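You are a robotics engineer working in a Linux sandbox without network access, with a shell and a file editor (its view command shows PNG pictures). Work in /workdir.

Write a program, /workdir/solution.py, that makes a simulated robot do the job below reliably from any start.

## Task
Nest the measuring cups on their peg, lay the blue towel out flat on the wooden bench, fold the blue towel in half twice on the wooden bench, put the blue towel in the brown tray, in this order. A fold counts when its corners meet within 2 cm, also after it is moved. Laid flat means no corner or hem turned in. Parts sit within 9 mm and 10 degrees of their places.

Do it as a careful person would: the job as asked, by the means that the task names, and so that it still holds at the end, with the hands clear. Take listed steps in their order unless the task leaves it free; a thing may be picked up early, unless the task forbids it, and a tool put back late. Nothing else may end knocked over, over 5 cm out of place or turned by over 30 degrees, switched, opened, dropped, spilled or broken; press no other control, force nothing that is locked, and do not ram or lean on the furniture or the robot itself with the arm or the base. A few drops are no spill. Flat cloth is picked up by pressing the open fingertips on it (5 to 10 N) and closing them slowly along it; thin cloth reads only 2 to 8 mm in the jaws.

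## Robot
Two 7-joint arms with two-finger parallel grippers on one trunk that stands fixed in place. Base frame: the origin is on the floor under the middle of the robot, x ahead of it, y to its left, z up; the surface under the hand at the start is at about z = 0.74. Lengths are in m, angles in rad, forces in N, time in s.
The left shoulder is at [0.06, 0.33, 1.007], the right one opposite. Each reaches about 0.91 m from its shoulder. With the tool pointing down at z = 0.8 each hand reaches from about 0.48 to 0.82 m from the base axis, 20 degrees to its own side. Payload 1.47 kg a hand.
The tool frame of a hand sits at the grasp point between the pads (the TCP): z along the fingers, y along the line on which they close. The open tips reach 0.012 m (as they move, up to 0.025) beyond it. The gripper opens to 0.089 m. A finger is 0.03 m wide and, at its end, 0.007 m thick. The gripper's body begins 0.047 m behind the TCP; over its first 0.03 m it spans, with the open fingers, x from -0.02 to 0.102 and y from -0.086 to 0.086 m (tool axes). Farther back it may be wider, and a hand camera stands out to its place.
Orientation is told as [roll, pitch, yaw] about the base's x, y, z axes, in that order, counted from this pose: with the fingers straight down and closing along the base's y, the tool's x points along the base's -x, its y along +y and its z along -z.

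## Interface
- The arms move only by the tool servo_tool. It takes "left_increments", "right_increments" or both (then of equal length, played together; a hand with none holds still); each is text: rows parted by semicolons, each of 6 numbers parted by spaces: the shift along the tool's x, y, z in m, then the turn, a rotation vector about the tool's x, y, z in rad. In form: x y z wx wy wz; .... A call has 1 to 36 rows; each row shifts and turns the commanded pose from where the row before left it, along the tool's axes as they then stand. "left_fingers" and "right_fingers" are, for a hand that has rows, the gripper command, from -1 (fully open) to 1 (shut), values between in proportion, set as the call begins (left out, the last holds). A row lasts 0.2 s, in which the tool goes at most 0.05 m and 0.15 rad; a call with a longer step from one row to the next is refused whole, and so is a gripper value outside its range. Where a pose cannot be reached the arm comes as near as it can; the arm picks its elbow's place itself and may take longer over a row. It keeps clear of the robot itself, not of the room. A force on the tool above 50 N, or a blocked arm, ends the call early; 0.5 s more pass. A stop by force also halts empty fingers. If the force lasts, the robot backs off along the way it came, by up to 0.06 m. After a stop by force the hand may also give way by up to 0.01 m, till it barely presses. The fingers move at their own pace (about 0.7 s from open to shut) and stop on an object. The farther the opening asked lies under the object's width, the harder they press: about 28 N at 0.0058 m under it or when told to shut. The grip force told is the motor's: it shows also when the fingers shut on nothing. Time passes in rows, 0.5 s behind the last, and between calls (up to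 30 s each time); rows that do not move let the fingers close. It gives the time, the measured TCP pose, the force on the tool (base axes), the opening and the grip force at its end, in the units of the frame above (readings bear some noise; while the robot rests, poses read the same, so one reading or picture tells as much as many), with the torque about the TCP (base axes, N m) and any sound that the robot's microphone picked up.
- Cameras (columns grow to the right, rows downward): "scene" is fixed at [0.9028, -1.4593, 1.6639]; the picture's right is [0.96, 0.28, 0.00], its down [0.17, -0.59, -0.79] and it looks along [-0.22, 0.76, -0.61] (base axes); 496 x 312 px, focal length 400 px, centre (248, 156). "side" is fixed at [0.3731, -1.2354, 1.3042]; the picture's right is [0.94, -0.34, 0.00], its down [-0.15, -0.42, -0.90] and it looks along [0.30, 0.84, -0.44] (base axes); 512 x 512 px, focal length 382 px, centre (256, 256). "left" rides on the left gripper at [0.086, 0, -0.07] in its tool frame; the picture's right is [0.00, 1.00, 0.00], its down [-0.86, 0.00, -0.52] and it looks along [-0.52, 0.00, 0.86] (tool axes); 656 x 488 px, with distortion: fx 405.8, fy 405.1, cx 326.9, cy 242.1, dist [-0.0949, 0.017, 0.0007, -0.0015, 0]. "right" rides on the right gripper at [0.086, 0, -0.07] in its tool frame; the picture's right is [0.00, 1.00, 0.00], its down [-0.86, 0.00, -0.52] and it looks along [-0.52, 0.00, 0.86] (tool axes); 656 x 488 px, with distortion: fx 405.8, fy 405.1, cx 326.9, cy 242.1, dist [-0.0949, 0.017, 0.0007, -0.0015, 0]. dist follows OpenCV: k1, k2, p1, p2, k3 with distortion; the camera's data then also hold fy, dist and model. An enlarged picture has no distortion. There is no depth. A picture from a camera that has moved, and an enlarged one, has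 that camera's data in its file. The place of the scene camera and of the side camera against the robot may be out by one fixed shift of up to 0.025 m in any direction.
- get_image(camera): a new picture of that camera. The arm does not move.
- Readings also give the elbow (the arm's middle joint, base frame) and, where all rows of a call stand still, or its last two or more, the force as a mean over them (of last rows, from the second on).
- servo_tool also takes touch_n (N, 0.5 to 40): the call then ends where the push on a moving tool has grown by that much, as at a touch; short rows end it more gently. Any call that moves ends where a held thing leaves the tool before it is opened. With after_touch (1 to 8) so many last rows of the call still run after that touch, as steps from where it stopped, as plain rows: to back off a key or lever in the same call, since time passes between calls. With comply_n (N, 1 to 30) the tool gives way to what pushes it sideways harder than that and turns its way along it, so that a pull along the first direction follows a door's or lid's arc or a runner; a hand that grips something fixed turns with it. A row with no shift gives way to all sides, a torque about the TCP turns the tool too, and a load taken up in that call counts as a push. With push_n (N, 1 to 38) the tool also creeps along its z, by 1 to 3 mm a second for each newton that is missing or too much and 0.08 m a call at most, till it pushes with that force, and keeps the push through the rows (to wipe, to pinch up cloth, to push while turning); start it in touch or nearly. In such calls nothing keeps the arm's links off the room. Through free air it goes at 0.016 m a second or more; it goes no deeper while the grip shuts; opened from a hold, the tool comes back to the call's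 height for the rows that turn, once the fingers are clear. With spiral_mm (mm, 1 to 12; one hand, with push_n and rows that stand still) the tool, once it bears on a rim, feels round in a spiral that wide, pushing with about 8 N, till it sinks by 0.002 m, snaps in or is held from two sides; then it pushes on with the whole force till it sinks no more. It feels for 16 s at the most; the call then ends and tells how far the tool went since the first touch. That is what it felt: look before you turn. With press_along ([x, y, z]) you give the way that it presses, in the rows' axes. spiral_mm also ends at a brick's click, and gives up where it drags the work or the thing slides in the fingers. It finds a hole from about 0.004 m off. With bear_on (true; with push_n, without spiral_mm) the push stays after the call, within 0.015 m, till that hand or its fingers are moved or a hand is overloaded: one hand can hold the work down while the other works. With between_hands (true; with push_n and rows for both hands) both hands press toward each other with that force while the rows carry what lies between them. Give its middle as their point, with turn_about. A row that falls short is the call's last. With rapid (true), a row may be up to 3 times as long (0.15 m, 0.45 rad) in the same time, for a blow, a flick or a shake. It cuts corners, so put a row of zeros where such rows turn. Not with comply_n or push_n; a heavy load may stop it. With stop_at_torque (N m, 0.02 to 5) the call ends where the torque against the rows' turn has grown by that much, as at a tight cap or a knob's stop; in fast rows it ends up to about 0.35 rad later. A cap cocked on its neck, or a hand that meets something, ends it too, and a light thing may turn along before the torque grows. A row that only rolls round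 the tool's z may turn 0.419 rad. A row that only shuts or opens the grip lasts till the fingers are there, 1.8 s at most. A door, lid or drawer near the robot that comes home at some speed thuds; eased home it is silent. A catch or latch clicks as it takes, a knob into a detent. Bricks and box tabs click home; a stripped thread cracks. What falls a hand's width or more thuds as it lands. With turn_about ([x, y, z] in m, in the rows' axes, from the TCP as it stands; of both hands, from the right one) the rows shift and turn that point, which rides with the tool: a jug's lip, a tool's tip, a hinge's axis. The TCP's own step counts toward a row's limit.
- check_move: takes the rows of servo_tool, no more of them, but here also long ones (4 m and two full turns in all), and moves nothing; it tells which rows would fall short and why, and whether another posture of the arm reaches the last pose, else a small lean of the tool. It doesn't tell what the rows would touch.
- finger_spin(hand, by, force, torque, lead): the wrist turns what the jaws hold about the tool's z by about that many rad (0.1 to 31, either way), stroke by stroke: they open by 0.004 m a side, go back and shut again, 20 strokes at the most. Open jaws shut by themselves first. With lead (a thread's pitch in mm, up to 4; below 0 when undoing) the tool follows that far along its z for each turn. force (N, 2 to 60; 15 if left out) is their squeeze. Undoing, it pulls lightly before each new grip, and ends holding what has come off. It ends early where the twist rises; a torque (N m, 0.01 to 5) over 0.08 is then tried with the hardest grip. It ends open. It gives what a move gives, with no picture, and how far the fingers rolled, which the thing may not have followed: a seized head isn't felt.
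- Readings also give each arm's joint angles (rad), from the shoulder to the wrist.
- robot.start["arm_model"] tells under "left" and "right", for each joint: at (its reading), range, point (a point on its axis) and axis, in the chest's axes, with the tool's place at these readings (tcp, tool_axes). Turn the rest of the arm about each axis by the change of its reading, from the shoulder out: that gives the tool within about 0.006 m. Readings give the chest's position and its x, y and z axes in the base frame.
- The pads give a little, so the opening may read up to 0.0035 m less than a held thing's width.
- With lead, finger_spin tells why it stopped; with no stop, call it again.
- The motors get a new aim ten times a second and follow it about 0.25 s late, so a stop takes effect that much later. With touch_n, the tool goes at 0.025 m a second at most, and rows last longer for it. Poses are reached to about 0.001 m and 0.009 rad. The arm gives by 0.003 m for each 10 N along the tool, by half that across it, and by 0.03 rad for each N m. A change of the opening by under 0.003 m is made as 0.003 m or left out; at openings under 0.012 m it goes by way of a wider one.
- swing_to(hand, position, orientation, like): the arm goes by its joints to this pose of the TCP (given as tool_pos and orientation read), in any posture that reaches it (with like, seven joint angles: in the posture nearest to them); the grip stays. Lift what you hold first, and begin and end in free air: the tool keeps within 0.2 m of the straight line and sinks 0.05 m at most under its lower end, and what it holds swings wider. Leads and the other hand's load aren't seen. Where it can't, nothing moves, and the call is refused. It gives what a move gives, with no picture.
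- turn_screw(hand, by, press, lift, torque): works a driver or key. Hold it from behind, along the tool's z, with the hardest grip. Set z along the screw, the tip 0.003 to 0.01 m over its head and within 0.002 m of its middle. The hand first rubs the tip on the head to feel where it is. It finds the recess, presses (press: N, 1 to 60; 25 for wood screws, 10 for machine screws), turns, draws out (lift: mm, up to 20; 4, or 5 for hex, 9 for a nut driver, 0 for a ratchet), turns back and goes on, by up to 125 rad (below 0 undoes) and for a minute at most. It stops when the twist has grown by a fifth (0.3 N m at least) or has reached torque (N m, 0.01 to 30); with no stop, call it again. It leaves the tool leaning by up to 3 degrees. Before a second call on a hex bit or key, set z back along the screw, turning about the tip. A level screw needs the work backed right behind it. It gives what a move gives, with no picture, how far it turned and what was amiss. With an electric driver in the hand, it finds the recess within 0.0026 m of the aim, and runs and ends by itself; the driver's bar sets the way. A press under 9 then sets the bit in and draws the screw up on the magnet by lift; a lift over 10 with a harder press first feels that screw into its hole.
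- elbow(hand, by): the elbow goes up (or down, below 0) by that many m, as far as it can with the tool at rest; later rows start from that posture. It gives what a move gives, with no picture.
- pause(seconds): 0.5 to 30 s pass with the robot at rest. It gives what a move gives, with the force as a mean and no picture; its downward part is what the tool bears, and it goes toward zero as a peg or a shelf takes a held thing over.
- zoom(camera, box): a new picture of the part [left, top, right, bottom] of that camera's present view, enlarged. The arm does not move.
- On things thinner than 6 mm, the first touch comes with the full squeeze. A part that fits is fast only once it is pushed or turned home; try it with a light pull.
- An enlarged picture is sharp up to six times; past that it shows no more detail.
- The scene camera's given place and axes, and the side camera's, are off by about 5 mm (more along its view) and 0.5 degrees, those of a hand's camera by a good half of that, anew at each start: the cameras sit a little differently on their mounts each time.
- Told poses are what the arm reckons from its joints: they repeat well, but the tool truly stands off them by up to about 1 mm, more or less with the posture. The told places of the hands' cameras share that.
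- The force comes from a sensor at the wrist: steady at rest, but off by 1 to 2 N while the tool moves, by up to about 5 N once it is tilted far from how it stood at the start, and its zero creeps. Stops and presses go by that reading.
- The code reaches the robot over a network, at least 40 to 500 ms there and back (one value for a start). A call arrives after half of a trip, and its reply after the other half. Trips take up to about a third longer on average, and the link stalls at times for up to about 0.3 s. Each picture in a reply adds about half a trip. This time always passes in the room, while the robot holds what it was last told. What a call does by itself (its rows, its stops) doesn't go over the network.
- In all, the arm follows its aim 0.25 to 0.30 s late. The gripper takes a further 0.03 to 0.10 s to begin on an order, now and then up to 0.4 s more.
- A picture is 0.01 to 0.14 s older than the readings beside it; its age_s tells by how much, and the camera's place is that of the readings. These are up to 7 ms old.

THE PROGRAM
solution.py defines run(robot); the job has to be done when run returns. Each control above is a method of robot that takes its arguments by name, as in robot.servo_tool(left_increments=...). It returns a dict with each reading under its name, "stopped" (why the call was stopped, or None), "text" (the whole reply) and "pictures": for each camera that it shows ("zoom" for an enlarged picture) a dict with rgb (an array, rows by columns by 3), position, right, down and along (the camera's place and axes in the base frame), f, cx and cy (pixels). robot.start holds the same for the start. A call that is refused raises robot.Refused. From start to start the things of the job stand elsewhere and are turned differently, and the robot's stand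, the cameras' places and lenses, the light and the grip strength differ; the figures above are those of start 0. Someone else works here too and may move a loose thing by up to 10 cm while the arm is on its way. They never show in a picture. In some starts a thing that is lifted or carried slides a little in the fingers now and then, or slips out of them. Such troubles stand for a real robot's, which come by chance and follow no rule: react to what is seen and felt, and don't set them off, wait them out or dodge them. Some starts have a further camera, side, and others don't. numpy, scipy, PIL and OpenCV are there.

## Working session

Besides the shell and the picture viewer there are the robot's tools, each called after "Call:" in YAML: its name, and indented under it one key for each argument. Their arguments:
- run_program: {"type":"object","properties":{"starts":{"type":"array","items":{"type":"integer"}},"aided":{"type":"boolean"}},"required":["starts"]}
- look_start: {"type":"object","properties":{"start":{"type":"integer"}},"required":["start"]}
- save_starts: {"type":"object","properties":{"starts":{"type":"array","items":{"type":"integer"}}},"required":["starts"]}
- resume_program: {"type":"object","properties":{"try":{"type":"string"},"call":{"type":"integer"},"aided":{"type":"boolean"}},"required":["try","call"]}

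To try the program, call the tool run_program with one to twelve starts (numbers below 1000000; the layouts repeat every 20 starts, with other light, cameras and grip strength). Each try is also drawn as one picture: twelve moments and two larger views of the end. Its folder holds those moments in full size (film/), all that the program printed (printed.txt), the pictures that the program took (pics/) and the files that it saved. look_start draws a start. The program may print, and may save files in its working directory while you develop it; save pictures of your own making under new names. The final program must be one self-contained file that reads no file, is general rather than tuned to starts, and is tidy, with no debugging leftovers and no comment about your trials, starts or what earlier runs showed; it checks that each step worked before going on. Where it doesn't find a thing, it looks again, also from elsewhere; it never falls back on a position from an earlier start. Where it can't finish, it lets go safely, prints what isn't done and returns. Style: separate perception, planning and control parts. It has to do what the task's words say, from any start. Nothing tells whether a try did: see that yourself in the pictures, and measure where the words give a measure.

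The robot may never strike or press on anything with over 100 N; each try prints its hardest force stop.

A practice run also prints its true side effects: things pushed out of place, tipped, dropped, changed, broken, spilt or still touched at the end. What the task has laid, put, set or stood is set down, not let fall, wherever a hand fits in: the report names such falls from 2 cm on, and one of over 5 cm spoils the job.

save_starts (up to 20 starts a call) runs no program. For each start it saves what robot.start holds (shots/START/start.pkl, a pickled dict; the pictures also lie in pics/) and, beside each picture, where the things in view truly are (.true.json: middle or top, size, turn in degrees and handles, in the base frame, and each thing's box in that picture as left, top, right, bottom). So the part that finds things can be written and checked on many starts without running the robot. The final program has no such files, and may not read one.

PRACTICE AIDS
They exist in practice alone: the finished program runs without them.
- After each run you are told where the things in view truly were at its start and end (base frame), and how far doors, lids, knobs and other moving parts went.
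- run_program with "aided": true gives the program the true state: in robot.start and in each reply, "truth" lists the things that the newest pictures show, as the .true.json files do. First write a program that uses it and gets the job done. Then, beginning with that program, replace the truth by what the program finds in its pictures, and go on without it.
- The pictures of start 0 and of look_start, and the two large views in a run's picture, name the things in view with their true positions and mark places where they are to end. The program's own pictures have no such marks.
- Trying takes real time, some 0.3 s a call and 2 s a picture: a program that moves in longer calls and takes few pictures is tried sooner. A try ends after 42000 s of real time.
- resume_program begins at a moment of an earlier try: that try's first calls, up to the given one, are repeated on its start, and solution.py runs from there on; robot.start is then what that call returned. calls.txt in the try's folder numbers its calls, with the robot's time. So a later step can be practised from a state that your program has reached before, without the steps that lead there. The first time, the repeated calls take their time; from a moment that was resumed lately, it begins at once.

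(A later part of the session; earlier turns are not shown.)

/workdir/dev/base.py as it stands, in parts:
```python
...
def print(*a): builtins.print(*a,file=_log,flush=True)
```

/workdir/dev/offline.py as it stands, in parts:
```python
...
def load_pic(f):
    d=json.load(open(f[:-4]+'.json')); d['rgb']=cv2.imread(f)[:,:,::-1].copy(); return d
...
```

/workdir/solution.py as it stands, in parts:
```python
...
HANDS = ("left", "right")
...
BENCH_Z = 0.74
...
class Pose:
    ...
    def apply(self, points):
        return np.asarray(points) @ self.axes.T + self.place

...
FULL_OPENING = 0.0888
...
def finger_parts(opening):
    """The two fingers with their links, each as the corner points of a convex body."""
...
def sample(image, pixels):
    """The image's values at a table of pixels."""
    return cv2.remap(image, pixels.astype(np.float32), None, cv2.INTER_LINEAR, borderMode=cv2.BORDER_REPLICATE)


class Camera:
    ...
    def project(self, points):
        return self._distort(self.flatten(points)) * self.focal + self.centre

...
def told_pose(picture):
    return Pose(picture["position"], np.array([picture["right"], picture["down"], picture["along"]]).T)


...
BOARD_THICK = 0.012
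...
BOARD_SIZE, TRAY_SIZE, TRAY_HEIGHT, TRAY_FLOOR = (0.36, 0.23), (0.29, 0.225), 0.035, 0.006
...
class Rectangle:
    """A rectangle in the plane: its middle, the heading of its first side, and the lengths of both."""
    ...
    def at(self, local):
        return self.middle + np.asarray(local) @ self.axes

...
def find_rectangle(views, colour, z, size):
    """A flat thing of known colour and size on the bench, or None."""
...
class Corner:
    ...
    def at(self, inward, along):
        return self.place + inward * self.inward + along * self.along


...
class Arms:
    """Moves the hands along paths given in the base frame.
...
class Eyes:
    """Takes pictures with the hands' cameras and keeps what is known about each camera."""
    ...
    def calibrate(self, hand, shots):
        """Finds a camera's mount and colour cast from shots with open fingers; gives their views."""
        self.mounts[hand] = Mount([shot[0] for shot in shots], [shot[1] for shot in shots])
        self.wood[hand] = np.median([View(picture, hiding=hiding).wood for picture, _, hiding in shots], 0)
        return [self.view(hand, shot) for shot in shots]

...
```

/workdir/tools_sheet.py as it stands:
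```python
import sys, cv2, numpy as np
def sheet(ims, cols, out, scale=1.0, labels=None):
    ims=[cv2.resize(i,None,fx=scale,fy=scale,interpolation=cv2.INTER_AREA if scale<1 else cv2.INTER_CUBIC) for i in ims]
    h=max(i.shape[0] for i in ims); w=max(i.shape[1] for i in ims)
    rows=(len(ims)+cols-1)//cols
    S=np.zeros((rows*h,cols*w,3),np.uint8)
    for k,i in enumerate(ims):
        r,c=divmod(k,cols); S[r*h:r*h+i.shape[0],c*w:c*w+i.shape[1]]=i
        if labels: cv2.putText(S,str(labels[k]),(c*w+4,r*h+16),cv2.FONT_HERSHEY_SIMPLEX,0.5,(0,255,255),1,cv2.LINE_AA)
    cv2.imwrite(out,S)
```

View /workdir/tmp/a.png

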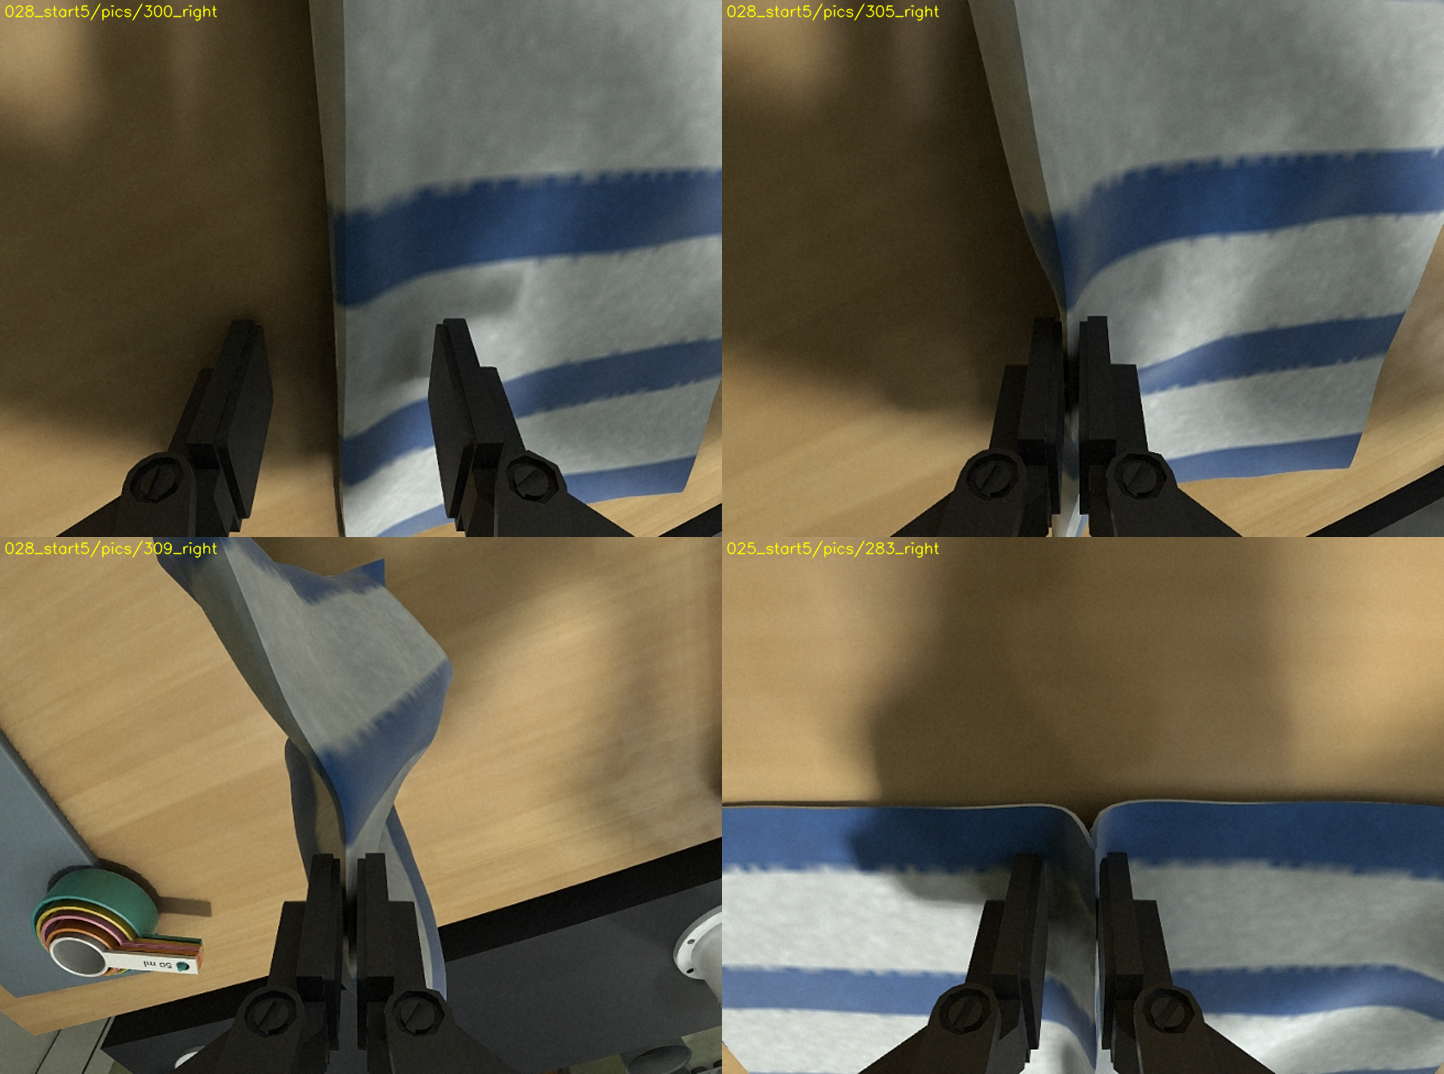

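```bash
cd /workdir && cat src/60_cupjob.py src/42_plan_cups.py; cut -c1-210 runs/016_start4/log.txt | sed -n 1,75p | grep -vE "get_image"
```

```text
# ----------------------------------------------------------------------------
# Control: the cups
# ----------------------------------------------------------------------------
class CupJob:
    """Finds the cups and sets them one by one into the biggest, their holes over its peg."""

    HAND = "left"
    SEARCH = [(0.7, 0.25), (0.5, 0.1), (0.42, 0.3), (0.55, 0.45)]

    def __init__(self, arms, eyes, views):
        self.arms, self.eyes, self.model = arms, eyes, arms.model[self.HAND]
        found = [cup for cup in (find_cup(name, views) for name in CUP_RADIUS) if cup]
        if found:
            refine_mount(eyes.mounts[self.HAND], views, found)
        self.cups = {name: find_cup(name, views) for name in CUP_RADIUS}
        self.board = find_rectangle(views, "grey", BENCH_Z + BOARD_THICK, BOARD_SIZE)
        self.nested = {}  # the poses of the cups in the nest, in the frame of the biggest
        self.hold, self.held_parts = None, []

    def run(self):
        """True once all the cups are nested."""
        done = all(any(self.nest(name) for _ in range(6)) for name in INNER_CUPS)
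        self.rise()
        return done

    def nest(self, name):
        if not ((self.cups[PEG_CUP] or self.locate(PEG_CUP)) and self.locate(name)):
            return False
        cup = self.cups[name]
        if np.linalg.norm((cup.pose.place - self.cups[PEG_CUP].pose.place)[:2]) < 0.02 and self.check(name):
            return True
        if cup.tilt > LYING:
            self.stand_up(name)
            return False
        if not self.pick(name, handle_holds(name), self.seat(name)):
            return False
        if self.insert(name):
            return self.check(name)
        self.set_down(name)
        return False

    def seat(self, name):
        return seat_of(name, self.cups[PEG_CUP], [Pose(), *self.nested.values()][-1])

    def others(self, name):
        return [cup for cup in self.cups.values() if cup and cup.name != name]

    # Looking

    def rise(self):
        low = CARRY_Z + 0.04 - self.arms.place(self.HAND)[2]
        if low > 0.002:
            self.arms.shift({self.HAND: low * UP}, speed=0.12)

    def look_from(self, pose):
        self.rise()
        if self.hold:
            self.arms.travel({self.HAND: pose})
        else:
            self.arms.reach({self.HAND: pose}, {self.HAND: FULL_OPENING})
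        view = self.eyes.look(self.HAND)
        view.hide([view.tool.apply(part) for part in self.held_parts if self.hold])
        return view

    def close_up(self, cup):
        middle, along = cup.pose.apply([0.025, 0, 0]), heading(cup.pose.axes[:, 0])
        around = min((wrap(along + half - self.model.azimuth(middle)) for half in (0, np.pi)), key=abs)
        return self.look_from(plan_view(self.model, middle, 0.25, around))

    def note(self, cup):
        """Keeps a cup's pose. The nest goes with the biggest cup, whose sightings are averaged while they agree."""
        old, self.cups[cup.name] = self.cups[cup.name], cup
        if cup.name == PEG_CUP:
            if old and old.pose.distance_to(cup.pose) < 0.002 and old.pose.angle_to(cup.pose) < 0.025:
                cup.pose = old.pose.toward(cup.pose, 0.5)
            self.cups.update({name: Cup(name, cup.pose * local) for name, local in self.nested.items()})

    def refit(self, name, view):
        """Fits a cup where it was last seen; False if the view does not show it there."""
        if name == PEG_CUP:
            cup = fit_peg_cup(self.cups[name].pose, view, [self.cups[inner] for inner in self.nested])
        else:
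            cup = fit_cup(name, self.cups[name].pose, [view])
        log('  refit', name, report(self.arms.robot, cup))
        if cup.share > SEEN:
            self.note(cup)
        return cup.share > SEEN

    def search(self, name):
        """Looks for a cup from higher up, first where it was last seen and then all about; the nest by its top cup."""
        top, local = [(name, Pose()), *(self.nested.items() if name == PEG_CUP else [])][-1]
        views = []
        for place in [cup.pose.place for cup in [self.cups[name]] if cup] + self.SEARCH:
            views.append(self.look_from(plan_view(self.model, at_height(place, BENCH_Z), 0.45, lean=0.37)))
            cup = find_cup(top, views[-2:])
            log('  search', top, cup and report(self.arms.robot, cup))
            if cup:
                self.note(Cup(name, cup.pose * local.inverse(), cup.share))
                return True
        return False

    def locate(self, name):
        """Sees a cup from close by; False if it is nowhere to be found."""
        for _ in range(3):
            if self.cups[name] and self.refit(name, self.close_up(self.cups[name])):
                return True
            if not self.search(name):
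                break
        return False

    def see_held(self, name):
        """Finds how the cup now lies in the fingers; gives the view with that cup hidden, or None if it is lost."""
        if not self.holds():
            return None
        view = self.eyes.look(self.HAND)
        tool = view.tool
        cup = fit_cup(name, tool * self.hold.tool.inverse(), [view], (40, 25, 15, 8, 4), NEAR)
        log('  held', name, 'change', (cup.pose.inverse() * tool).offset_from(self.hold.tool) * 1000, report(self.arms.robot, cup))
        if cup.share > SEEN:
            self.hold = Hold(cup.pose.inverse() * tool, self.hold.width)
        self.held_parts = [self.hold.tool.inverse().apply(part) for part in cup_parts(name)]
        view.hide(cup.parts())
        self.cups[name] = Cup(name, Pose(at_height(cup.pose.place, BENCH_Z + CUP_HEIGHT + 0.006), cup.pose.axes))
        return view

    def check(self, name):
        """Looks whether a cup sits in its place in the nest."""
        view = self.close_up(self.cups[PEG_CUP])
        cup = fit_cup(name, self.seat(name), [view], (5, 3), NEAR, nested=True)
        peg_cup = fit_peg_cup(self.cups[PEG_CUP].pose, view, [cup] + [self.cups[inner] for inner in self.nested])
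        log('  check', report(self.arms.robot, peg_cup), '\n       ', report(self.arms.robot, cup), '\n        local', (peg_cup.pose.inverse() * cup.pose).offset_from(Pose()) * 1000, is_seated(cup, peg_cup), peg_shows(view, peg_cup))
        if peg_cup.share < SEEN:
            self.locate(PEG_CUP)
        if peg_cup.share < SEEN or not (is_seated(cup, peg_cup) and peg_shows(view, peg_cup)):
            return False
        self.nested[name] = peg_cup.pose.inverse() * cup.pose
        self.note(peg_cup)
        return True

    # Handling

    def holds(self):
        if self.hold and abs(self.arms.opening(self.HAND) - self.hold.width) > 0.005:
            self.let_go()
        return self.hold is not None

    def let_go(self, by=0.012):
        self.arms.grip({self.HAND: self.hold.width + by})
        self.hold = None

    def stand_up(self, name):
        """Takes a cup that lies on its side across its body and sets it down upright."""
        middle = self.cups[name].pose.apply([0.02, 0, -CUP_HEIGHT / 2])
        views = [self.look_from(plan_view(self.model, middle, 0.28, around)) for around in (-1.6, 0.0, 1.6)]
        self.cups[name] = fit_cup(name, self.cups[name].pose, views, (16, 12, 8, 5, 3))
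        log('  lying', report(self.arms.robot, self.cups[name]))
        if self.pick(name, body_holds(name)):
            self.set_down(name)

    def pick(self, name, holds, goal=None):
        """Takes a cup by the best of these holds and lifts it."""
        hold = plan_hold(self.model, self.cups[name], holds, self.others(name), self.board, goal)
        log('  hold', hold and (hold.tool.place, hold.tool.axes[:, 0], hold.tool.axes[:, 2], self.model.posture(self.cups[name].pose * hold.tool)))
        if hold is None:
            return False
        before = self.cups[name].pose * hold.tool * APPROACH
        if not self.arms.reach({self.HAND: Pose(at_height(before.place, max(before.place[2], CARRY_Z + 0.03)), before.axes)}, {self.HAND: hold.opening}):
            return False
        self.arms.move(self.HAND, before)
        cup = self.cups[name]
        if cup.tilt < LYING:
            cup = fit_cup(name, cup.pose, [self.eyes.look(self.HAND)], (16, 10, 6, 3), NEAR)
        log('  pregrasp', name, report(self.arms.robot, cup))
        if cup.share < SEEN or cup.pose.distance_to(self.cups[name].pose) > 0.008:
            return False
        tool = cup.pose * hold.tool
        self.arms.follow({self.HAND: [tool * Pose([0, 0, -0.03]), tool]}, speed=0.05, touch_n=4)
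        if self.arms.pose(self.HAND).distance_to(tool) > 0.005:
            self.arms.move(self.HAND, before)
            return False
        self.arms.grip({self.HAND: hold.width - 0.008})
        self.hold = hold
        if self.holds():
            self.arms.follow({self.HAND: plan_lift(cup, hold, self.others(name), self.board)}, speed=0.08)
        return self.holds()

    def insert(self, name):
        """Carries the cup in the hand to the nest and lets it go just over its seat."""
        def tool_at(height):
            return self.seat(name) * Pose(height * UP) * self.hold.tool

        clear = CUP_HEIGHT + 0.004
        for _ in range(4):
            view = self.see_held(name)
            if view is None:
                return False
            aim = plan_aim(self.model, view, tool_at(clear), self.cups[PEG_CUP])
            self.arms.travel({self.HAND: aim}, speed=0.2)
            view = self.see_held(name)
            if view is None:
                return False
            if not self.refit(PEG_CUP, view):
                self.search(PEG_CUP)
                continue
            self.arms.follow({self.HAND: [tool_at(clear + 0.025), tool_at(clear)]}, speed=0.12)
            if self.see_held(name) is None:
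                return False
            down = tool_at(release_height(self.hold))
            if self.arms.follow({self.HAND: [tool_at(clear), tool_at(0.025)]}, speed=0.03, touch_n=2.5):
                self.arms.move(self.HAND, down, speed=0.03, touch_n=2.5)
            if self.holds() and self.arms.pose(self.HAND).distance_to(down) > 0.005:
                self.arms.shift({self.HAND: 0.06 * UP}, speed=0.08)
                continue
            if self.hold:
                self.let_go()
            self.cups[name] = Cup(name, self.seat(name))
            return True
        return False

    def set_down(self, name):
        """Stands the cup in the hand, if there is one, on a free part of the board."""
        if self.see_held(name) is None:
            return
        pose = self.board and plan_set_down(self.model, name, self.hold, self.others(name), self.board)
        tool = pose * self.hold.tool if pose else self.arms.pose(self.HAND).moved(-0.1 * UP)
        self.arms.shift({self.HAND: 0.04 * UP})
        self.arms.travel({self.HAND: tool.moved(0.11 * UP)}, speed=0.2)
        self.arms.follow({self.HAND: [tool.moved(0.02 * UP), tool.moved(-0.002 * UP)]}, touch_n=2)
        if self.holds():
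            self.cups[name] = Cup(name, self.arms.pose(self.HAND) * self.hold.tool.inverse())
            self.let_go(SLACK_OPENING)
            self.arms.move(self.HAND, self.arms.pose(self.HAND) * Pose([0, 0, -0.06]), speed=0.08)


# ----------------------------------------------------------------------------
# Planning: cups
# ----------------------------------------------------------------------------
NEST_STEP = 0.005
CARRY_Z = BENCH_Z + BOARD_THICK + CUP_HEIGHT + PEG_HEIGHT + 0.01
SLACK_OPENING = 0.022
APPROACH = Pose([0, 0, -0.05])
LYING = 0.9  # the tilt from which a cup has to be stood up first


def box_gap(points, low, high):
    beyond = np.maximum(np.subtract(low, points), np.subtract(points, high))
    return np.linalg.norm(np.maximum(beyond, 0), axis=-1) + np.minimum(beyond.max(-1), 0)


def cup_gap(cup, points, handle=True):
    """How far each point lies from a cup, its body taken as solid."""
    local = cup.pose.inverse().apply(points)
    radial = np.c_[np.hypot(local[:, 0], local[:, 1]), local[:, 2]]
    gaps = box_gap(radial, (-1, -CUP_HEIGHT), (CUP_RADIUS[cup.name], 0))
    for part in cup_parts(cup.name)[1:] if handle else []:
        gaps = np.minimum(gaps, box_gap(local, part.min(0), part.max(0)))
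    return gaps


def room_at(points, cups, board):
    """The least gap between these points and the bench, the board and the cups."""
    gaps = [points[:, 2] - BENCH_Z] + [cup_gap(cup, points) for cup in cups]
    if board is not None:
        gaps.append(np.maximum(board.gap(points), points[:, 2] - BENCH_Z - BOARD_THICK))
    return min(gap.min() for gap in gaps)


def filled(parts):
    """Points all over and through these convex bodies."""
    shares = np.linspace(0, 1, 6)[:, None, None, None]
    return np.unique(np.concatenate([(shares * part[:, None] + (1 - shares) * part[None]).reshape(-1, 3)
                                     for part in parts]).round(4), axis=0)


@lru_cache(maxsize=None)
def hand_points(opening):
    return filled(hand_parts(opening))


class Hold:
    """A way to hold a cup: the tool's pose in the cup's frame, and the width between the pads."""

    def __init__(self, tool, width):
        self.tool, self.width = tool, width
        self.opening = min(width + SLACK_OPENING, FULL_OPENING)


def handle_holds(name):
    """Holds on the edges of a cup's handle, each with its drawback."""
    for along in np.linspace(CUP_RADIUS[name] + 0.021, 0.082, 4):
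        for yaw in (0.0, np.pi):
            for pitch in (0.0, 0.2, -0.2, 0.4, -0.4):
                for depth in (0.009, 0.0065):
                    axes = tool_axes(yaw, (pitch, 0.0))
                    tips = np.array([along, 0.0, 0.008 * abs(pitch) - depth])
                    yield (Hold(Pose(tips - tip_reach(0.02) * axes[:, 2], axes), 2 * HANDLE_HALF),
                           1.5 * abs(pitch) + 200 * (0.009 - depth) + 4 * abs(along - 0.068) + 0.15 * (yaw > 0))


def body_holds(name):
    """Holds across a cup's body that slant in past its mouth, each with its drawback."""
    width = 2 * CUP_RADIUS[name]
    for around in np.radians(np.arange(0, 360, 10)):
        for slant in (0.6, 0.8, 1.0, -0.6, -0.8, -1.0):
            for depth, past in ((0.016, 0.010), (0.022, 0.010), (0.022, 0.005), (0.027, 0.005)):
                axes = turn([0, 0, around]) @ tool_axes(0.0, (slant, 0.0))
                tips = np.array([0.0, 0.0, -depth]) + past * axes[:, 2]
                yield Hold(Pose(tips - tip_reach(width) * axes[:, 2], axes), width), abs(abs(slant) - 0.75) + 60 * (0.01 - past)


def plan_hold(model, cup, holds, others, board, goal=None):
    """The best of the holds that has room and is in reach, also with the cup at its goal; or None."""
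    rated = []
    for hold, drawback in holds:
        points = (cup.pose * hold.tool).apply(hand_points(hold.opening))
        room = min(room_at(points, others, board), cup_gap(cup, points, hold.width > 0.03).min() + 0.002)
        if room > 0.0005:
            rated.append((drawback + 150 * max(0.006 - room, 0), hold))
    best, least = None, np.inf
    for drawback, hold in sorted(rated, key=lambda entry: entry[0]):
        if drawback >= least:
            break
        tools = [pose * hold.tool for pose in (cup.pose, goal or cup.pose)]
        strain = max(model.strain(tool) for tool in tools + [tools[0] * APPROACH, tools[0].moved(0.09 * UP)])
        cost = drawback + 0.2 * strain + 5 * max(strain - 1.03, 0)
        if cost < least:
            best, least = hold, cost
    return best


def plan_lift(cup, hold, others, board):
    """The tool's way up to carrying height; where there is room it leads in over the board at once."""
    points = np.concatenate(cup.parts() + [(cup.pose * hold.tool).apply(hand_points(hold.opening))])
    rise, first = (CARRY_Z - points[:, 2].min()) * UP, 0.016 * UP
    inward = at_height(board.middle - cup.pose.place[:2], 0.0) if board else np.zeros(3)
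    ways = [(first + share * inward, rise + share * inward) for share in (0.4, 0.3, 0.2, 0.1)]
    for low, high in ways:
        if all(room_at(points + first + share * (low - first), others, None) > 0.008 for share in (0.3, 0.6, 1.0)):
            return [(cup.pose * hold.tool).moved(by) for by in (first, low, high)]
    return [(cup.pose * hold.tool).moved(rise)]


def plan_set_down(model, name, hold, others, board):
    """A pose in which a held cup can be stood on a free part of the board, or None."""
    points = np.concatenate(cup_parts(name) + [hold.tool.apply(hand_points(hold.opening))])
    spans = board.size / 2 - CUP_RADIUS[name] - 0.01
    spots = board.at(box(np.linspace(-spans[0], spans[0], 7), np.linspace(-spans[1], spans[1], 4), (0,))[:, :2])
    best, least = None, 1.2
    for spot in spots:
        outward = model.azimuth(spot) - heading(hold.tool.axes[:, 2])
        for yaw in outward + np.arange(0, 6, np.pi / 3):
            pose = Pose(at_height(spot, BENCH_Z + BOARD_THICK + CUP_HEIGHT), turn([0, 0, yaw]))
            cramped = 20 * max(0.04 - min([1.0] + [cup_gap(cup, pose.apply(points)).min() for cup in others]), 0)
            if cramped < min(0.7, least) and (cost := cramped + model.strain(pose * hold.tool)) < least:
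                best, least = pose, cost
    return best


def seat_of(name, peg_cup, under):
    """Where a cup belongs: its hole round the peg and its body in the cup under it, given in the biggest's frame."""
    peg = np.array([HOLE_X, 0.0, 0.0])
    twist = Pose(peg, turn([0, 0, 0.4 * heading(peg - under.place)])) * Pose(-peg)
    return peg_cup.pose * Pose(UP * NEST_STEP * (INNER_CUPS.index(name) + 1)) * twist


def is_seated(cup, peg_cup):
    """Whether a cup lies level in the nest, as deep as it belongs and with the peg through its hole."""
    local = peg_cup.pose.inverse() * cup.pose
    hole, depth = local.apply([HOLE_X, 0, 0]), NEST_STEP * (INNER_CUPS.index(cup.name) + 1)
    return (cup.share > SEEN and np.hypot(hole[0] - HOLE_X, hole[1]) < 0.0045 and np.hypot(*local.place[:2]) < 0.008
            and abs(local.place[2] - depth) < 0.005 and abs(hole[2] - depth) < 0.005)


def plan_aim(model, view, over, peg_cup):
    """A pose near the one over the nest from which the camera sees the nest past the cup in the hand.

    The view is any in which that cup is hidden.
    """
    body, peg = (peg_cup.pose.apply(part) for part in cup_parts(PEG_CUP, True))
    rated = []
    for offset in box(np.arange(-0.12, 0.13, 0.03), np.arange(-0.12, 0.13, 0.03), (0.04, 0.07)):
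        pose = over.moved(offset)
        seen = [view.shows(view.project((view.tool * pose.inverse()).apply(part))).mean() for part in (body, peg)]
        rated.append((seen[0] + seen[1] ** 4 - 1.5 * np.linalg.norm(offset), pose))
    limit = max(1.0, model.strain(over))
    return next((pose for _, pose in sorted(rated, key=lambda entry: -entry[0]) if model.strain(pose) <= limit), over)


def release_height(hold):
    """How far over its seat a cup is let go, so that the fingertips stay above the handle under it."""
    lowest = min(hold.tool.apply(part)[:, 2].min() for part in finger_parts(hold.width))
    return max(-lowest - NEST_STEP, 0.0) + 0.0005
#3 t=3.4 w=2 servo[12]  l [0.525 0.223 1.165] [0.   0.   1.53] F[ 0.1 -0.2  0. ] op0.0887/0 q[ 0.5  0.1 -0.3  1.4  0.   1.7 -1.4] | r [ 0.524 -0.223  1.165] [ 0.   -0.   -1.52] F[ 0.  -0.5 -0.1] op0.0887/0 q[ 1
#6 t=6.7 w=2 servo[12]  l [0.478 0.321 1.173] [0.   0.38 3.11] F[-0.2 -0.9 -0.2] op0.0887/0 q[ 0.3 -0.5 -0.2  2.  -0.1  1.2  0.1] | r [ 0.476 -0.321  1.173] [-0.01  0.37 -3.13] F[ 0.4  0.1 -0.2] op0.0887/0 q[ 0
#9 t=10.0 w=2 servo[12]  l [0.529 0.417 1.165] [-0.   -0.   -1.57] F[-0.1 -0.1 -0.1] op0.0887/0 q[ 0.   0.1 -0.2  1.4  0.   1.7  1.4] | r [ 0.529 -0.417  1.166] [-0.    0.    1.56] F[ 0.1  0.1 -0.2] op0.0887/0 
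#12 t=15.6 w=4 servo[12]  r [ 0.36 -0.4   1.08] [ 0.    0.   -3.14] F[ 0.5 -0.3  0.2] op0.0887/0 q[ 0.8 -0.8 -0.6  2.2 -0.4  1.6  0.3]  
#13 t=17.6 w=2 servo[6] left_fin=-1.0 l [0.384 0.383 0.951] [-0.    0.   -2.29] F[ 0.3  0.  -0.4] op0.0887/0 q[ 0.1 -0.5 -0.2  2.5 -0.1  1.1  0.8]  
  refit yellow share 0.75 at [361.623 359.231 792.121] tilt 0.3 yaw 46.5 | err [-1.1 -1.4  0.3] yaw -0.5 truetilt 0
  hold (array([0.066, 0.   , 0.018]), array([-1.,  0.,  0.]), array([ 0.,  0., -1.]), array([-0.216, -0.083, -0.   ,  2.654, -0.006,  0.566, -2.541]))
#15 t=23.4 w=4 servo[24] left_fin=0.06 l [0.407 0.406 0.86 ] [ 0.   -0.    0.81] F[ 0.  -0.1  0. ] op0.0424/0 q[ 0.7 -0.4 -1.   2.6 -0.4  0.8 -2.2]  
#16 t=24.2 w=1 servo[1]  l [0.406 0.406 0.86 ] [ 0.   -0.    0.81] F[-0.1 -0.5 -0.3] op0.0424/0 q[ 0.7 -0.4 -1.   2.6 -0.4  0.8 -2.2]  
  pregrasp yellow share 0.80 at [362.137 360.564 791.918] tilt 0.2 yaw 46.6 | err [-0.7 -0.2 -0.2] yaw -0.4 truetilt 0
#18 t=27.1 w=2 servo[6] touch_n=4 l [0.408 0.408 0.81 ] [-0.    0.    0.81] F[-0.1 -0.1 -0.3] op0.0424/0 q[ 0.9 -0.2 -1.1  2.6 -0.3  0.6 -2.4]  
#19 t=28.3 w=1 servo[1] left_fin=0.73 l [0.408 0.408 0.81 ] [-0.    0.    0.81] F[-0.3 -0.4 -0.2] op0.0199/22 q[ 0.9 -0.2 -1.1  2.6 -0.3  0.6 -2.4]  
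#20 t=31.0 w=3 servo[10]  l [0.45  0.379 0.884] [-0.    0.    0.81] F[-0.2 -0.3 -0.9] op0.0199/22 q[ 0.9 -0.3 -1.   2.4 -0.3  0.9 -2.2]  
  held yellow change [-0.109  0.132  0.142 -1.357 -1.068  2.921] share 0.99 at [403.823 331.61  866.13 ] tilt 0.9 yaw 46.3 | err [-0.9 -0.3  0.1] yaw 0.3 truetilt 0
#22 t=36.6 w=6 servo[24]  l [0.242 0.28  0.897] [-0.01  0.04 -2.07] F[ 0.1 -0.2 -0.6] op0.0199/22 q[ 0.2 -1.1  0.2  3.   0.1  1.2  1.3]  
  held yellow change [-0.123 -0.152  0.118 -1.293 -2.523 -3.356] share 0.83 at [273.416 337.053 882.087] tilt 3.0 yaw -118.8 | err [-0.3 -0.8 -0.2] yaw 0.2 truetilt 2
  refit teal share 0.99 at [364.121 217.343 791.436] tilt 0.1 yaw -118.9 | err [-0.4 -0.2 -0.6] yaw 0.1 truetilt 0
#24 t=39.3 w=3 servo[9]  l [0.332 0.159 0.858] [-0.    0.   -2.08] F[ 0.   0.  -1.2] op0.0199/22 q[ 0.2 -0.4  0.4  2.7  0.2  0.8  1.5]  
  held yellow change [ 0.14   0.092 -0.037 -1.709  2.195  0.843] share 0.90 at [363.559 216.395 839.937] tilt 1.7 yaw -119.0 | err [-0.5 -0.2 -0.1] yaw 0.0 truetilt 0
#26 t=41.1 w=2 servo[5] touch_n=2.5 l [0.332 0.16  0.84 ] [-0.    0.   -2.08] F[-0.2 -0.2 -0.7] op0.0199/22 q[ 0.2 -0.3  0.4  2.7  0.2  0.7  1.5]  
#27 t=42.6 w=2 servo[4] touch_n=2.5 l [0.333 0.16  0.82 ] [-0.    0.   -2.08] F[-0.1 -0.1 -0.5] op0.0199/21 q[ 0.1 -0.2  0.4  2.8  0.2  0.6  1.5]  
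#28 t=43.6 w=1 servo[1] left_fin=0.28 l [0.333 0.16  0.82 ] [-0.    0.   -2.08] F[-0.2 -0.1 -0.1] op0.0319/0 q[ 0.1 -0.2  0.4  2.8  0.2  0.6  1.5]  
#29 t=44.7 w=1 servo[2]  l [0.333 0.16  0.866] [-0.    0.   -2.08] F[ 0.  -0.1 -0.1] op0.0319/0 q[ 0.2 -0.4  0.4  2.7  0.2  0.8  1.5]  
#30 t=46.6 w=1 servo[6] left_fin=-1.0 l [0.354 0.2   0.954] [ 0.    0.   -2.08] F[-0.4 -0.2 -0.1] op0.0887/0 q[ 0.1 -0.5  0.3  2.5  0.2  1.1  1.3]  
  check share 0.95 at [364.117 217.59  789.905] tilt 0.1 yaw -119.1 | err [-0.4  0.  -2. ] yaw -0.1 truetilt 0 
        share 0.95 at [363.675 215.881 797.066] tilt 0.5 yaw -119.1 | err [-0.5  0.4 -0.2] yaw -0.1 truetilt 0 
        local [ 1.726  0.443  7.157  0.454 11.88  -0.204] True True
#32 t=52.2 w=4 servo[24] left_fin=-1.0 l [0.508 0.231 0.954] [ 0.   -0.    1.43] F[-0.2 -0.2 -0.1] op0.0887/0 q[ 0.3 -0.  -0.1  2.1 -0.   1.1 -1.5]  
  refit pink share 1.00 at [506.18  210.117 791.145] tilt 0.5 yaw 82.8 | err [-0.8 -0.3 -0.6] yaw -0.2 truetilt 0
  hold (array([0.067, 0.   , 0.018]), array([-1.,  0.,  0.]), array([ 0.,  0., -1.]), array([ 0.123,  0.214, -0.002,  2.277, -0.012,  0.654, -1.566]))
#34 t=54.4 w=1 servo[6] left_fin=0.06 l [0.515 0.276 0.859] [ 0.   -0.01  1.45] F[-0.2 -0.3 -0.1] op0.0420/0 q[ 0.2  0.1 -0.1  2.2  0.   0.8 -1.6]  
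#35 t=55.3 w=1 servo[1]  l [0.515 0.276 0.859] [-0.   -0.01  1.45] F[-0.2 -0.1  0.1] op0.0420/0 q[ 0.2  0.1 -0.1  2.2  0.   0.8 -1.6]  
  pregrasp pink share 1.00 at [506.038 210.451 791.739] tilt 0.5 yaw 82.9 | err [-1.1 -0.2 -0.4] yaw -0.1 truetilt 0
#37 t=58.1 w=2 servo[5] touch_n=4 l [0.514 0.277 0.81 ] [0.01 0.   1.45] F[ 0.  -0.2  0.1] op0.0420/0 q[ 0.2  0.2 -0.1  2.3  0.   0.7 -1.6]  
#38 t=59.3 w=1 servo[1] left_fin=0.73 l [0.514 0.277 0.809] [0.01 0.   1.45] F[ 0.  -0.1 -0.1] op0.0120/0 q[ 0.2  0.2 -0.1  2.3  0.   0.7 -1.6]  
#39 t=60.4 w=1 servo[1] left_fin=0.28 l [0.514 0.277 0.809] [0.01 0.   1.45] F[-0.1  0.   0. ] op0.0319/0 q[ 0.2  0.2 -0.1  2.3  0.   0.7 -1.6]  
#40 t=61.6 w=1 servo[3]  l [0.513 0.277 0.866] [0.01 0.   1.45] F[ 0.  -0.1  0. ] op0.0319/0 q[ 0.2  0.1 -0.1  2.2  0.   0.8 -1.6]  
#41 t=63.7 w=1 servo[6] left_fin=-1.0 l [0.508 0.229 0.954] [ 0.   -0.    1.44] F[0.1 0.  0. ] op0.0887/0 q[ 0.3 -0.  -0.1  2.1 -0.   1.1 -1.5]  
  refit pink share 0.11 at [514.651 203.08  796.04 ] tilt 5.1 yaw 87.9 | err [-32.6 -73.2   2.7] yaw 4.9 truetilt 0
#43 t=66.9 w=2 servo[12] left_fin=-1.0 l [0.455 0.224 1.093] [0.   0.37 2.88] F[-0.4 -0.7 -0.3] op0.0887/0 q[ 0.2 -0.5  0.1  2.3  0.   1.  -0. ]  
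  search pink share 0.92 at [544.597 271.621 806.574] tilt 1.3 yaw 82.5 | err [-0.7 -3.8 15. ] yaw -0.5 truetilt 0
#45 t=71.4 w=3 servo[18] left_fin=-1.0 l [0.549 0.302 0.969] [ 0.   0.  -1.7] F[0.  0.1 0.1] op0.0887/0 q[-0.1  0.1  0.1  2.  -0.   1.1  1.5]  
  refit pink share 0.99 at [545.747 273.726 791.936] tilt 0.2 yaw 82.4 | err [ 0.  -1.9 -0.2] yaw -0.6 truetilt 0
  hold None
#47 t=73.5 w=1 servo[6] left_fin=-1.0 l [0.55  0.304 0.954] [ 0.   0.  -1.7] F[ 0.2 -0.2  0. ] op0.0887/0 q[-0.1  0.1  0.1  2.  -0.   1.1  1.5]  
  refit pink share 0.99 at [545.734 273.504 792.058] tilt 0.3 yaw 82.5 | err [-0.  -2.   0.2] yaw -0.5 truetilt 0
  hold None
#49 t=75.7 w=1 servo[6] left_fin=-1.0 l [0.55  0.303 0.954] [ 0.   0.  -1.7] F[ 0.  -0.4  0. ] op0.0887/0 q[-0.1  0.1  0.1  2.  -0.   1.1  1.5]  
  refit pink share 1.00 at [545.899 273.54  792.258] tilt 0.1 yaw 82.5 | err [ 0.2 -2.   0.3] yaw -0.5 truetilt 0
  hold None
#51 t=77.8 w=1 servo[6] left_fin=-1.0 l [0.55  0.303 0.955] [ 0.   0.  -1.7] F[ 0.1 -0.1 -0.1] op0.0887/0 q[-0.1  0.1  0.1  2.  -0.   1.1  1.5]  
  refit pink share 1.00 at [545.795 273.513 792.319] tilt 0.3 yaw 82.5 | err [ 0.  -2.   0.5] yaw -0.5 truetilt 0
  hold None
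```

```bash
cd /workdir && cut -c1-200 runs/016_start0/log.txt | sed -n 5,26p | grep -vE "get_image"; cat src/30_cups.py | head -60; python3 - <<'E'
import cv2,numpy as np,glob
from tools_sheet import sheet
f4=sorted(glob.glob('runs/016_start4/pics/*_left.png')); f0=sorted(glob.glob('runs/016_start0/pics/*_left.png'))
fs=[f4[-9],f0[3],f0[5],f0[6],glob.glob('shots/3/pics/*side.png')[0],glob.glob('shots/11/pics/*side.png')[0]]
print(fs,len(f4))
sheet([cv2.resize(cv2.imread(f),(656,488)) for f in fs],3,'tmp/a.png',0.75,[f[-30:] for f in fs])
E
```

```text
#6 t=7.5 w=3 servo[12]  l [0.477 0.321 1.173] [0.   0.37 3.12] F[-0.8  0.  -0.5] op0.0888/0 q[ 0.4 -0.5 -0.3  2.  -0.2  1.2  0.2] | r [ 0.478 -0.322  1.173] [ 0.    0.37 -3.12] F[ 0.2 -0.3  0.1] op0.0
#9 t=11.0 w=2 servo[12]  l [0.53  0.417 1.165] [-0.    0.   -1.56] F[-0.1 -0.1  0.2] op0.0888/0 q[ 0.2  0.1 -0.4  1.4  0.   1.7  1.4] | r [ 0.529 -0.417  1.165] [-0.   -0.    1.56] F[-0.1 -0.2 -0.1] o
#12 t=17.7 w=4 servo[12]  r [ 0.36 -0.4   1.08] [ 0.   -0.   -3.14] F[ 0.  -0.1  0. ] op0.0888/0 q[ 0.8 -0.8 -0.6  2.2 -0.4  1.6  0.3]  
#13 t=22.0 w=3 servo[18] left_fin=-1.0 l [0.412 0.351 0.957] [ 0.   -0.    2.73] F[0.1 0.1 0. ] op0.0888/0 q[ 0.4 -0.4 -0.4  2.4 -0.2  1.1 -0.3]  
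  refit yellow share 0.83 at [429.745 341.956 792.648] tilt 1.1 yaw 156.1 | err [-0.3 -0.4  0.9] yaw 0.1 truetilt 0
  hold (array([0.066, 0.   , 0.018]), array([-1.,  0.,  0.]), array([ 0.,  0., -1.]), array([-0.13 , -0.214,  0.001,  2.781,  0.019,  0.592, -0.564]))
#15 t=24.3 w=2 servo[6] left_fin=0.06 l [0.371 0.369 0.861] [ 0.01 -0.01  2.73] F[-0.2  0.  -0.1] op0.0416/0 q[ 0.3 -0.4 -0.5  2.7 -0.2  0.8 -0.4]  
#16 t=25.1 w=1 servo[1]  l [0.371 0.37  0.862] [ 0.02 -0.01  2.72] F[0.  0.1 0. ] op0.0416/0 q[ 0.3 -0.4 -0.5  2.7 -0.2  0.8 -0.4]  
  pregrasp yellow share 1.00 at [429.155 341.505 792.401] tilt 0.5 yaw 155.8 | err [-0.4 -0.4  0.2] yaw -0.2 truetilt 0
#18 t=28.0 w=2 servo[6] touch_n=4 l [0.369 0.368 0.81 ] [-0.01  0.    2.72] F[-0.3  0.3  0. ] op0.0416/0 q[ 0.4 -0.3 -0.5  2.8 -0.2  0.6 -0.4]  
#19 t=29.9 w=2 servo[1] left_fin=0.73 l [0.368 0.368 0.81 ] [-0.01  0.    2.72] F[-0.1  0.1  0.2] op0.0200/28 q[ 0.4 -0.3 -0.5  2.8 -0.2  0.6 -0.4]  
#20 t=32.1 w=3 servo[6]  l [0.369 0.369 0.884] [-0.    0.01  2.72] F[-0.3  0.   0.1] op0.0120/0 q[ 0.3 -0.5 -0.5  2.7 -0.3  0.9 -0.3] stopped in row 6 (left hand): the held thing left the tool; the co
#21 t=33.1 w=1 servo[1] left_fin=0.28 l [0.369 0.369 0.884] [-0.    0.01  2.72] F[-0.3  0.2 -0.2] op0.0316/0 q[ 0.3 -0.5 -0.5  2.7 -0.3  0.9 -0.3]  
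#22 t=34.9 w=2 servo[6] left_fin=-1.0 l [0.412 0.35  0.955] [-0.   -0.    2.72] F[-0.2 -0.2 -0.2] op0.0888/0 q[ 0.4 -0.4 -0.4  2.4 -0.2  1.1 -0.3]  


# ----------------------------------------------------------------------------
# Perception: cups. A cup's own frame lies in the middle of its mouth, x along the handle, z up.
# ----------------------------------------------------------------------------
CUP_RADIUS = {"teal": 0.0519, "yellow": 0.0449, "pink": 0.0381, "orange": 0.0314, "white": 0.0257}
PEG_CUP, *INNER_CUPS = CUP_RADIUS
CUP_HEIGHT = 0.040
HANDLE_END, HANDLE_HALF, HANDLE_TOP, HANDLE_UNDER = 0.1035, 0.0099, -0.0004, -0.004
HOLE_X, HOLE_RADIUS = 0.092, 0.006
PEG_RADIUS, PEG_HEIGHT = 0.004, 0.024
BOARD_THICK = 0.012
SEEN = 0.55  # the share of its outline from which a cup counts as seen
# How far a fit may stray from its first guess: along x, y, z (m) and about them (rad).
FREE = np.array([0.03, 0.03, 0.03, 0.3, 0.3, 0.3])
UPRIGHT = np.array([0.03, 0.03, 0.03, 0.002, 0.002, 0.3])
NEAR = np.array([0.01, 0.01, 0.004, 0.03, 0.05, 0.1])


@lru_cache(maxsize=None)
def cup_parts(name, nested=False):
    """The convex parts of a cup, each as its corner points: body, handle and, on the biggest, the peg.

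    Of a nested cup only what shows is given: the body and peg of the biggest, the rim and handle of the others.
    """
    wall = [(0.0005, 0.0), (0.0, -0.0005), (0.001, -0.036), (0.0022, -0.0388), (0.005, -CUP_HEIGHT)]
    if nested and name != PEG_CUP:
        wall = wall[:2] + [(0.0002, -0.008)]
    body = np.concatenate([circle(CUP_RADIUS[name] - inset, z) for inset, z in wall])
    handle = box((CUP_RADIUS[name] - 0.002, HANDLE_END), (-HANDLE_HALF, HANDLE_HALF), (HANDLE_TOP, HANDLE_UNDER))
    if name != PEG_CUP:
        return [body, handle]
    peg = [(PEG_RADIUS, 0.008 * nested), (PEG_RADIUS, PEG_HEIGHT - 0.0043), (0.0012, PEG_HEIGHT)]
    return [body] + [handle] * (not nested) + [np.concatenate([circle(radius, z, HOLE_X, 12) for radius, z in peg])]


def hull_of(camera, pose, part):
    """The corners of a convex part that make its outline in a camera, in order, and where the camera sees them."""
    flat = camera.flatten(pose.apply(part)) * camera.focal[0]
    order = cv2.convexHull(flat.astype(np.float32), returnPoints=False)[:, 0]
    return part[np.r_[order, order[0]]], flat[np.r_[order, order[0]]]


def depth_within(flat, ring):
    """How many pixels deep each point lies in a convex ring."""
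    sides = np.diff(ring, axis=0)
    outward = np.c_[sides[:, 1], -sides[:, 0]] / np.maximum(np.linalg.norm(sides, axis=1, keepdims=True), 1e-9)
    return ((ring[:-1] * outward).sum(1) - flat @ outward.T).min(1)


def outline(camera, pose, parts, holes=(), spacing=4.0):
    """Points and tangents, in the thing's frame, along its outline as a camera sees it.

    The holes are the two mouths of one bore; what shows through both is not part of the thing.
    """
    hulls = [hull_of(camera, pose, part) for part in list(parts) + list(holes)]
    all_points, all_tangents = [], []
    for index, (corners, ring) in enumerate(hulls):
        way = np.r_[0, np.cumsum(np.linalg.norm(np.diff(ring, axis=0), axis=1))]
        stops = np.linspace(0, way[-1], int(np.clip(way[-1] / spacing, 12, 160)), endpoint=False)
['runs/016_start4/pics/053_left.png', 'runs/016_start0/pics/008_left.png', 'runs/016_start0/pics/016_left.png', 'runs/016_start0/pics/020_left.png', 'shots/3/pics/000_side.png', 'shots/11/pics/000_side.png'] 23
```

View /workdir/tmp/a.png

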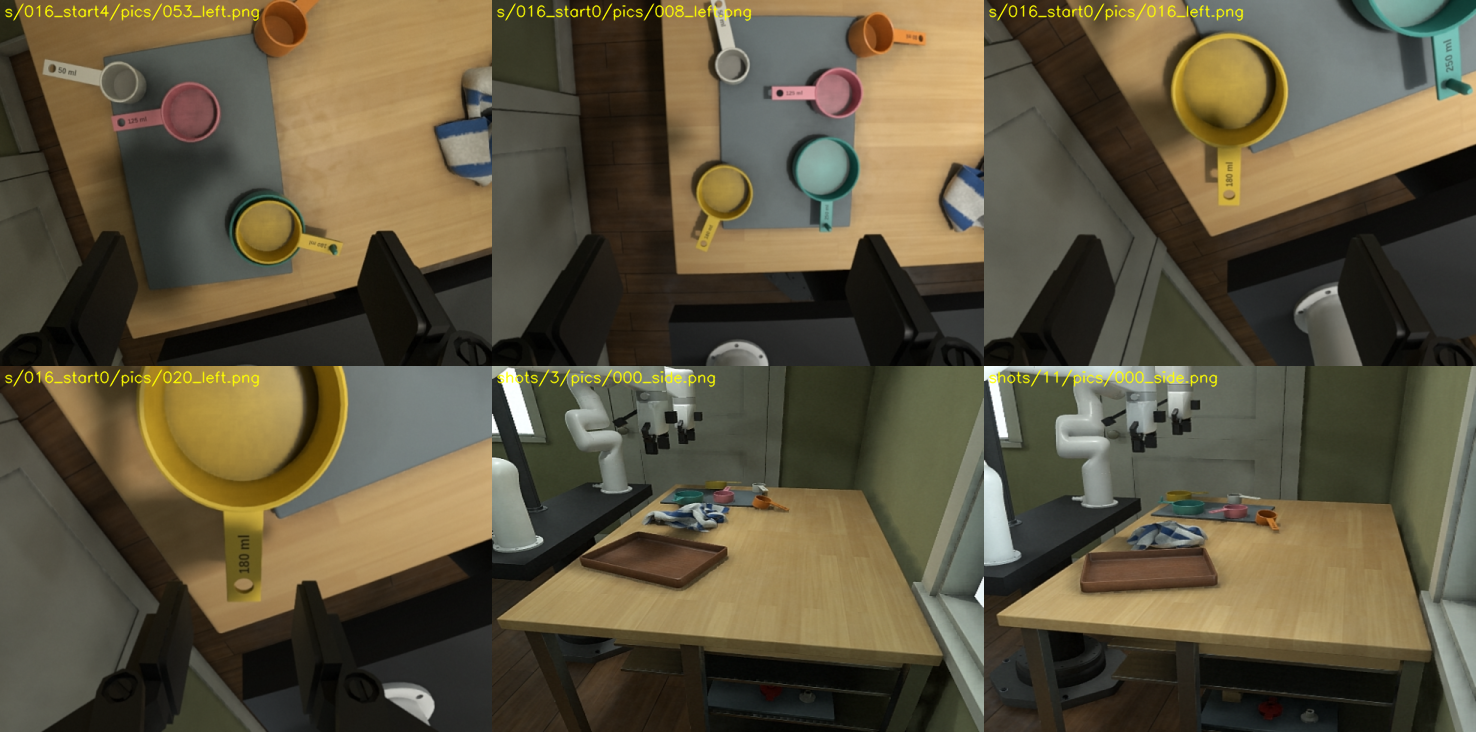

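```bash
cd /workdir && cat dev/offline.py mk.sh; cat > tmp/t.py <<'E'
import os,sys
os.chdir('/workdir/tmp')
exec(open('/workdir/solution.py').read()); exec(open('/workdir/dev/offline.py').read())
from tools_sheet import sheet
ims=[]
for d in sorted(glob.glob('/workdir/runs/01[456]_start*')):
    s=int(d.split('start')[1]); first=pickle.load(open('/workdir/shots/%d/start.pkl'%s,'rb'))
    class R: start=first
    arms=Arms(R); eyes=Eyes(arms); views={}
    for hand in HANDS:
        pics=[load_pic(f) for f in sorted(glob.glob(d+'/pics/*_%s.png'%hand))[1:5]]
        tools=[told_pose(p)*eyes.tool_in_camera[hand] for p in pics]
        views[hand]=eyes.calibrate(hand,[(p,t,[t.apply(part) for part in finger_parts(FULL_OPENING)]) for p,t in zip(pics,tools)])[1:]
    T={}
    for f in glob.glob(f'/workdir/shots/{s}/pics/*.true.json'):
        for t in json.load(open(f))['things']: T[t['name']]=t
    b=T['cup board']; B=Rectangle(b['centre'],np.radians(b['yaw']),b['size'][:2]); tr=T['linen tray']; Tr=Rectangle(tr['top'],np.radians(tr['yaw']),tr['size'])
    def hue(vs,Rr):
        pts=Rr.at(np.random.uniform(-.45,.45,(1,400,2))*Rr.size); pts=np.dstack([pts,np.full((1,400),0.752)]); return np.median(np.concatenate([sample(v.hues,v.project(pts))[0] for v in vs]),0)
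    f=find_rectangle(views['left'],'grey',BENCH_Z+BOARD_THICK,BOARD_SIZE); g=find_rectangle(views['right'],'brown',BENCH_Z+0.02,TRAY_SIZE)
    print(d[-12:],'wood',eyes.wood['left'],'board',hue(views['left'],B),f and ((f.middle-B.middle)*1000).round(),'tray',hue(views['right'],Tr),g and ((g.middle-Tr.middle)*1000).round(),g and round(np.degrees(g.angle)-tr['yaw']-90,1))
E
PYTHONPATH=/workdir python3 tmp/t.py
```

```text
import sys; sys.path.insert(0,"/workdir")
from tools_sheet import sheet
import json, glob, pickle
np.set_printoptions(precision=3, suppress=True, linewidth=200)
def load_pic(f):
    d=json.load(open(f[:-4]+'.json')); d['rgb']=cv2.imread(f)[:,:,::-1].copy(); return d
def ortho(v,x0=0.2,x1=0.9,y0=-0.5,y1=0.25,res=0.001,z=0.741):
    X,Y=np.meshgrid(np.arange(x0,x1,res),np.arange(y0,y1,res),indexing='ij')
    uv=v.project(np.stack([X,Y,np.full_like(X,z)],-1)).astype(np.float32)
    return cv2.remap(v.rgb,uv[...,0],uv[...,1],cv2.INTER_CUBIC)
#!/bin/bash
cd /workdir; cat "$@" > solution.py; python3 -m py_compile solution.py && dateTraceback (most recent call last):
  File "/workdir/tmp/t.py", line 3, in <module>
    exec(open('/workdir/solution.py').read()); exec(open('/workdir/dev/offline.py').read())
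    ~~~~^^^^^^^^^^^^^^^^^^^^^^^^^^^^^^^^^^^^^
  File "<string>", line 4, in <module>
ModuleNotFoundError: No module named 'cv2'
```

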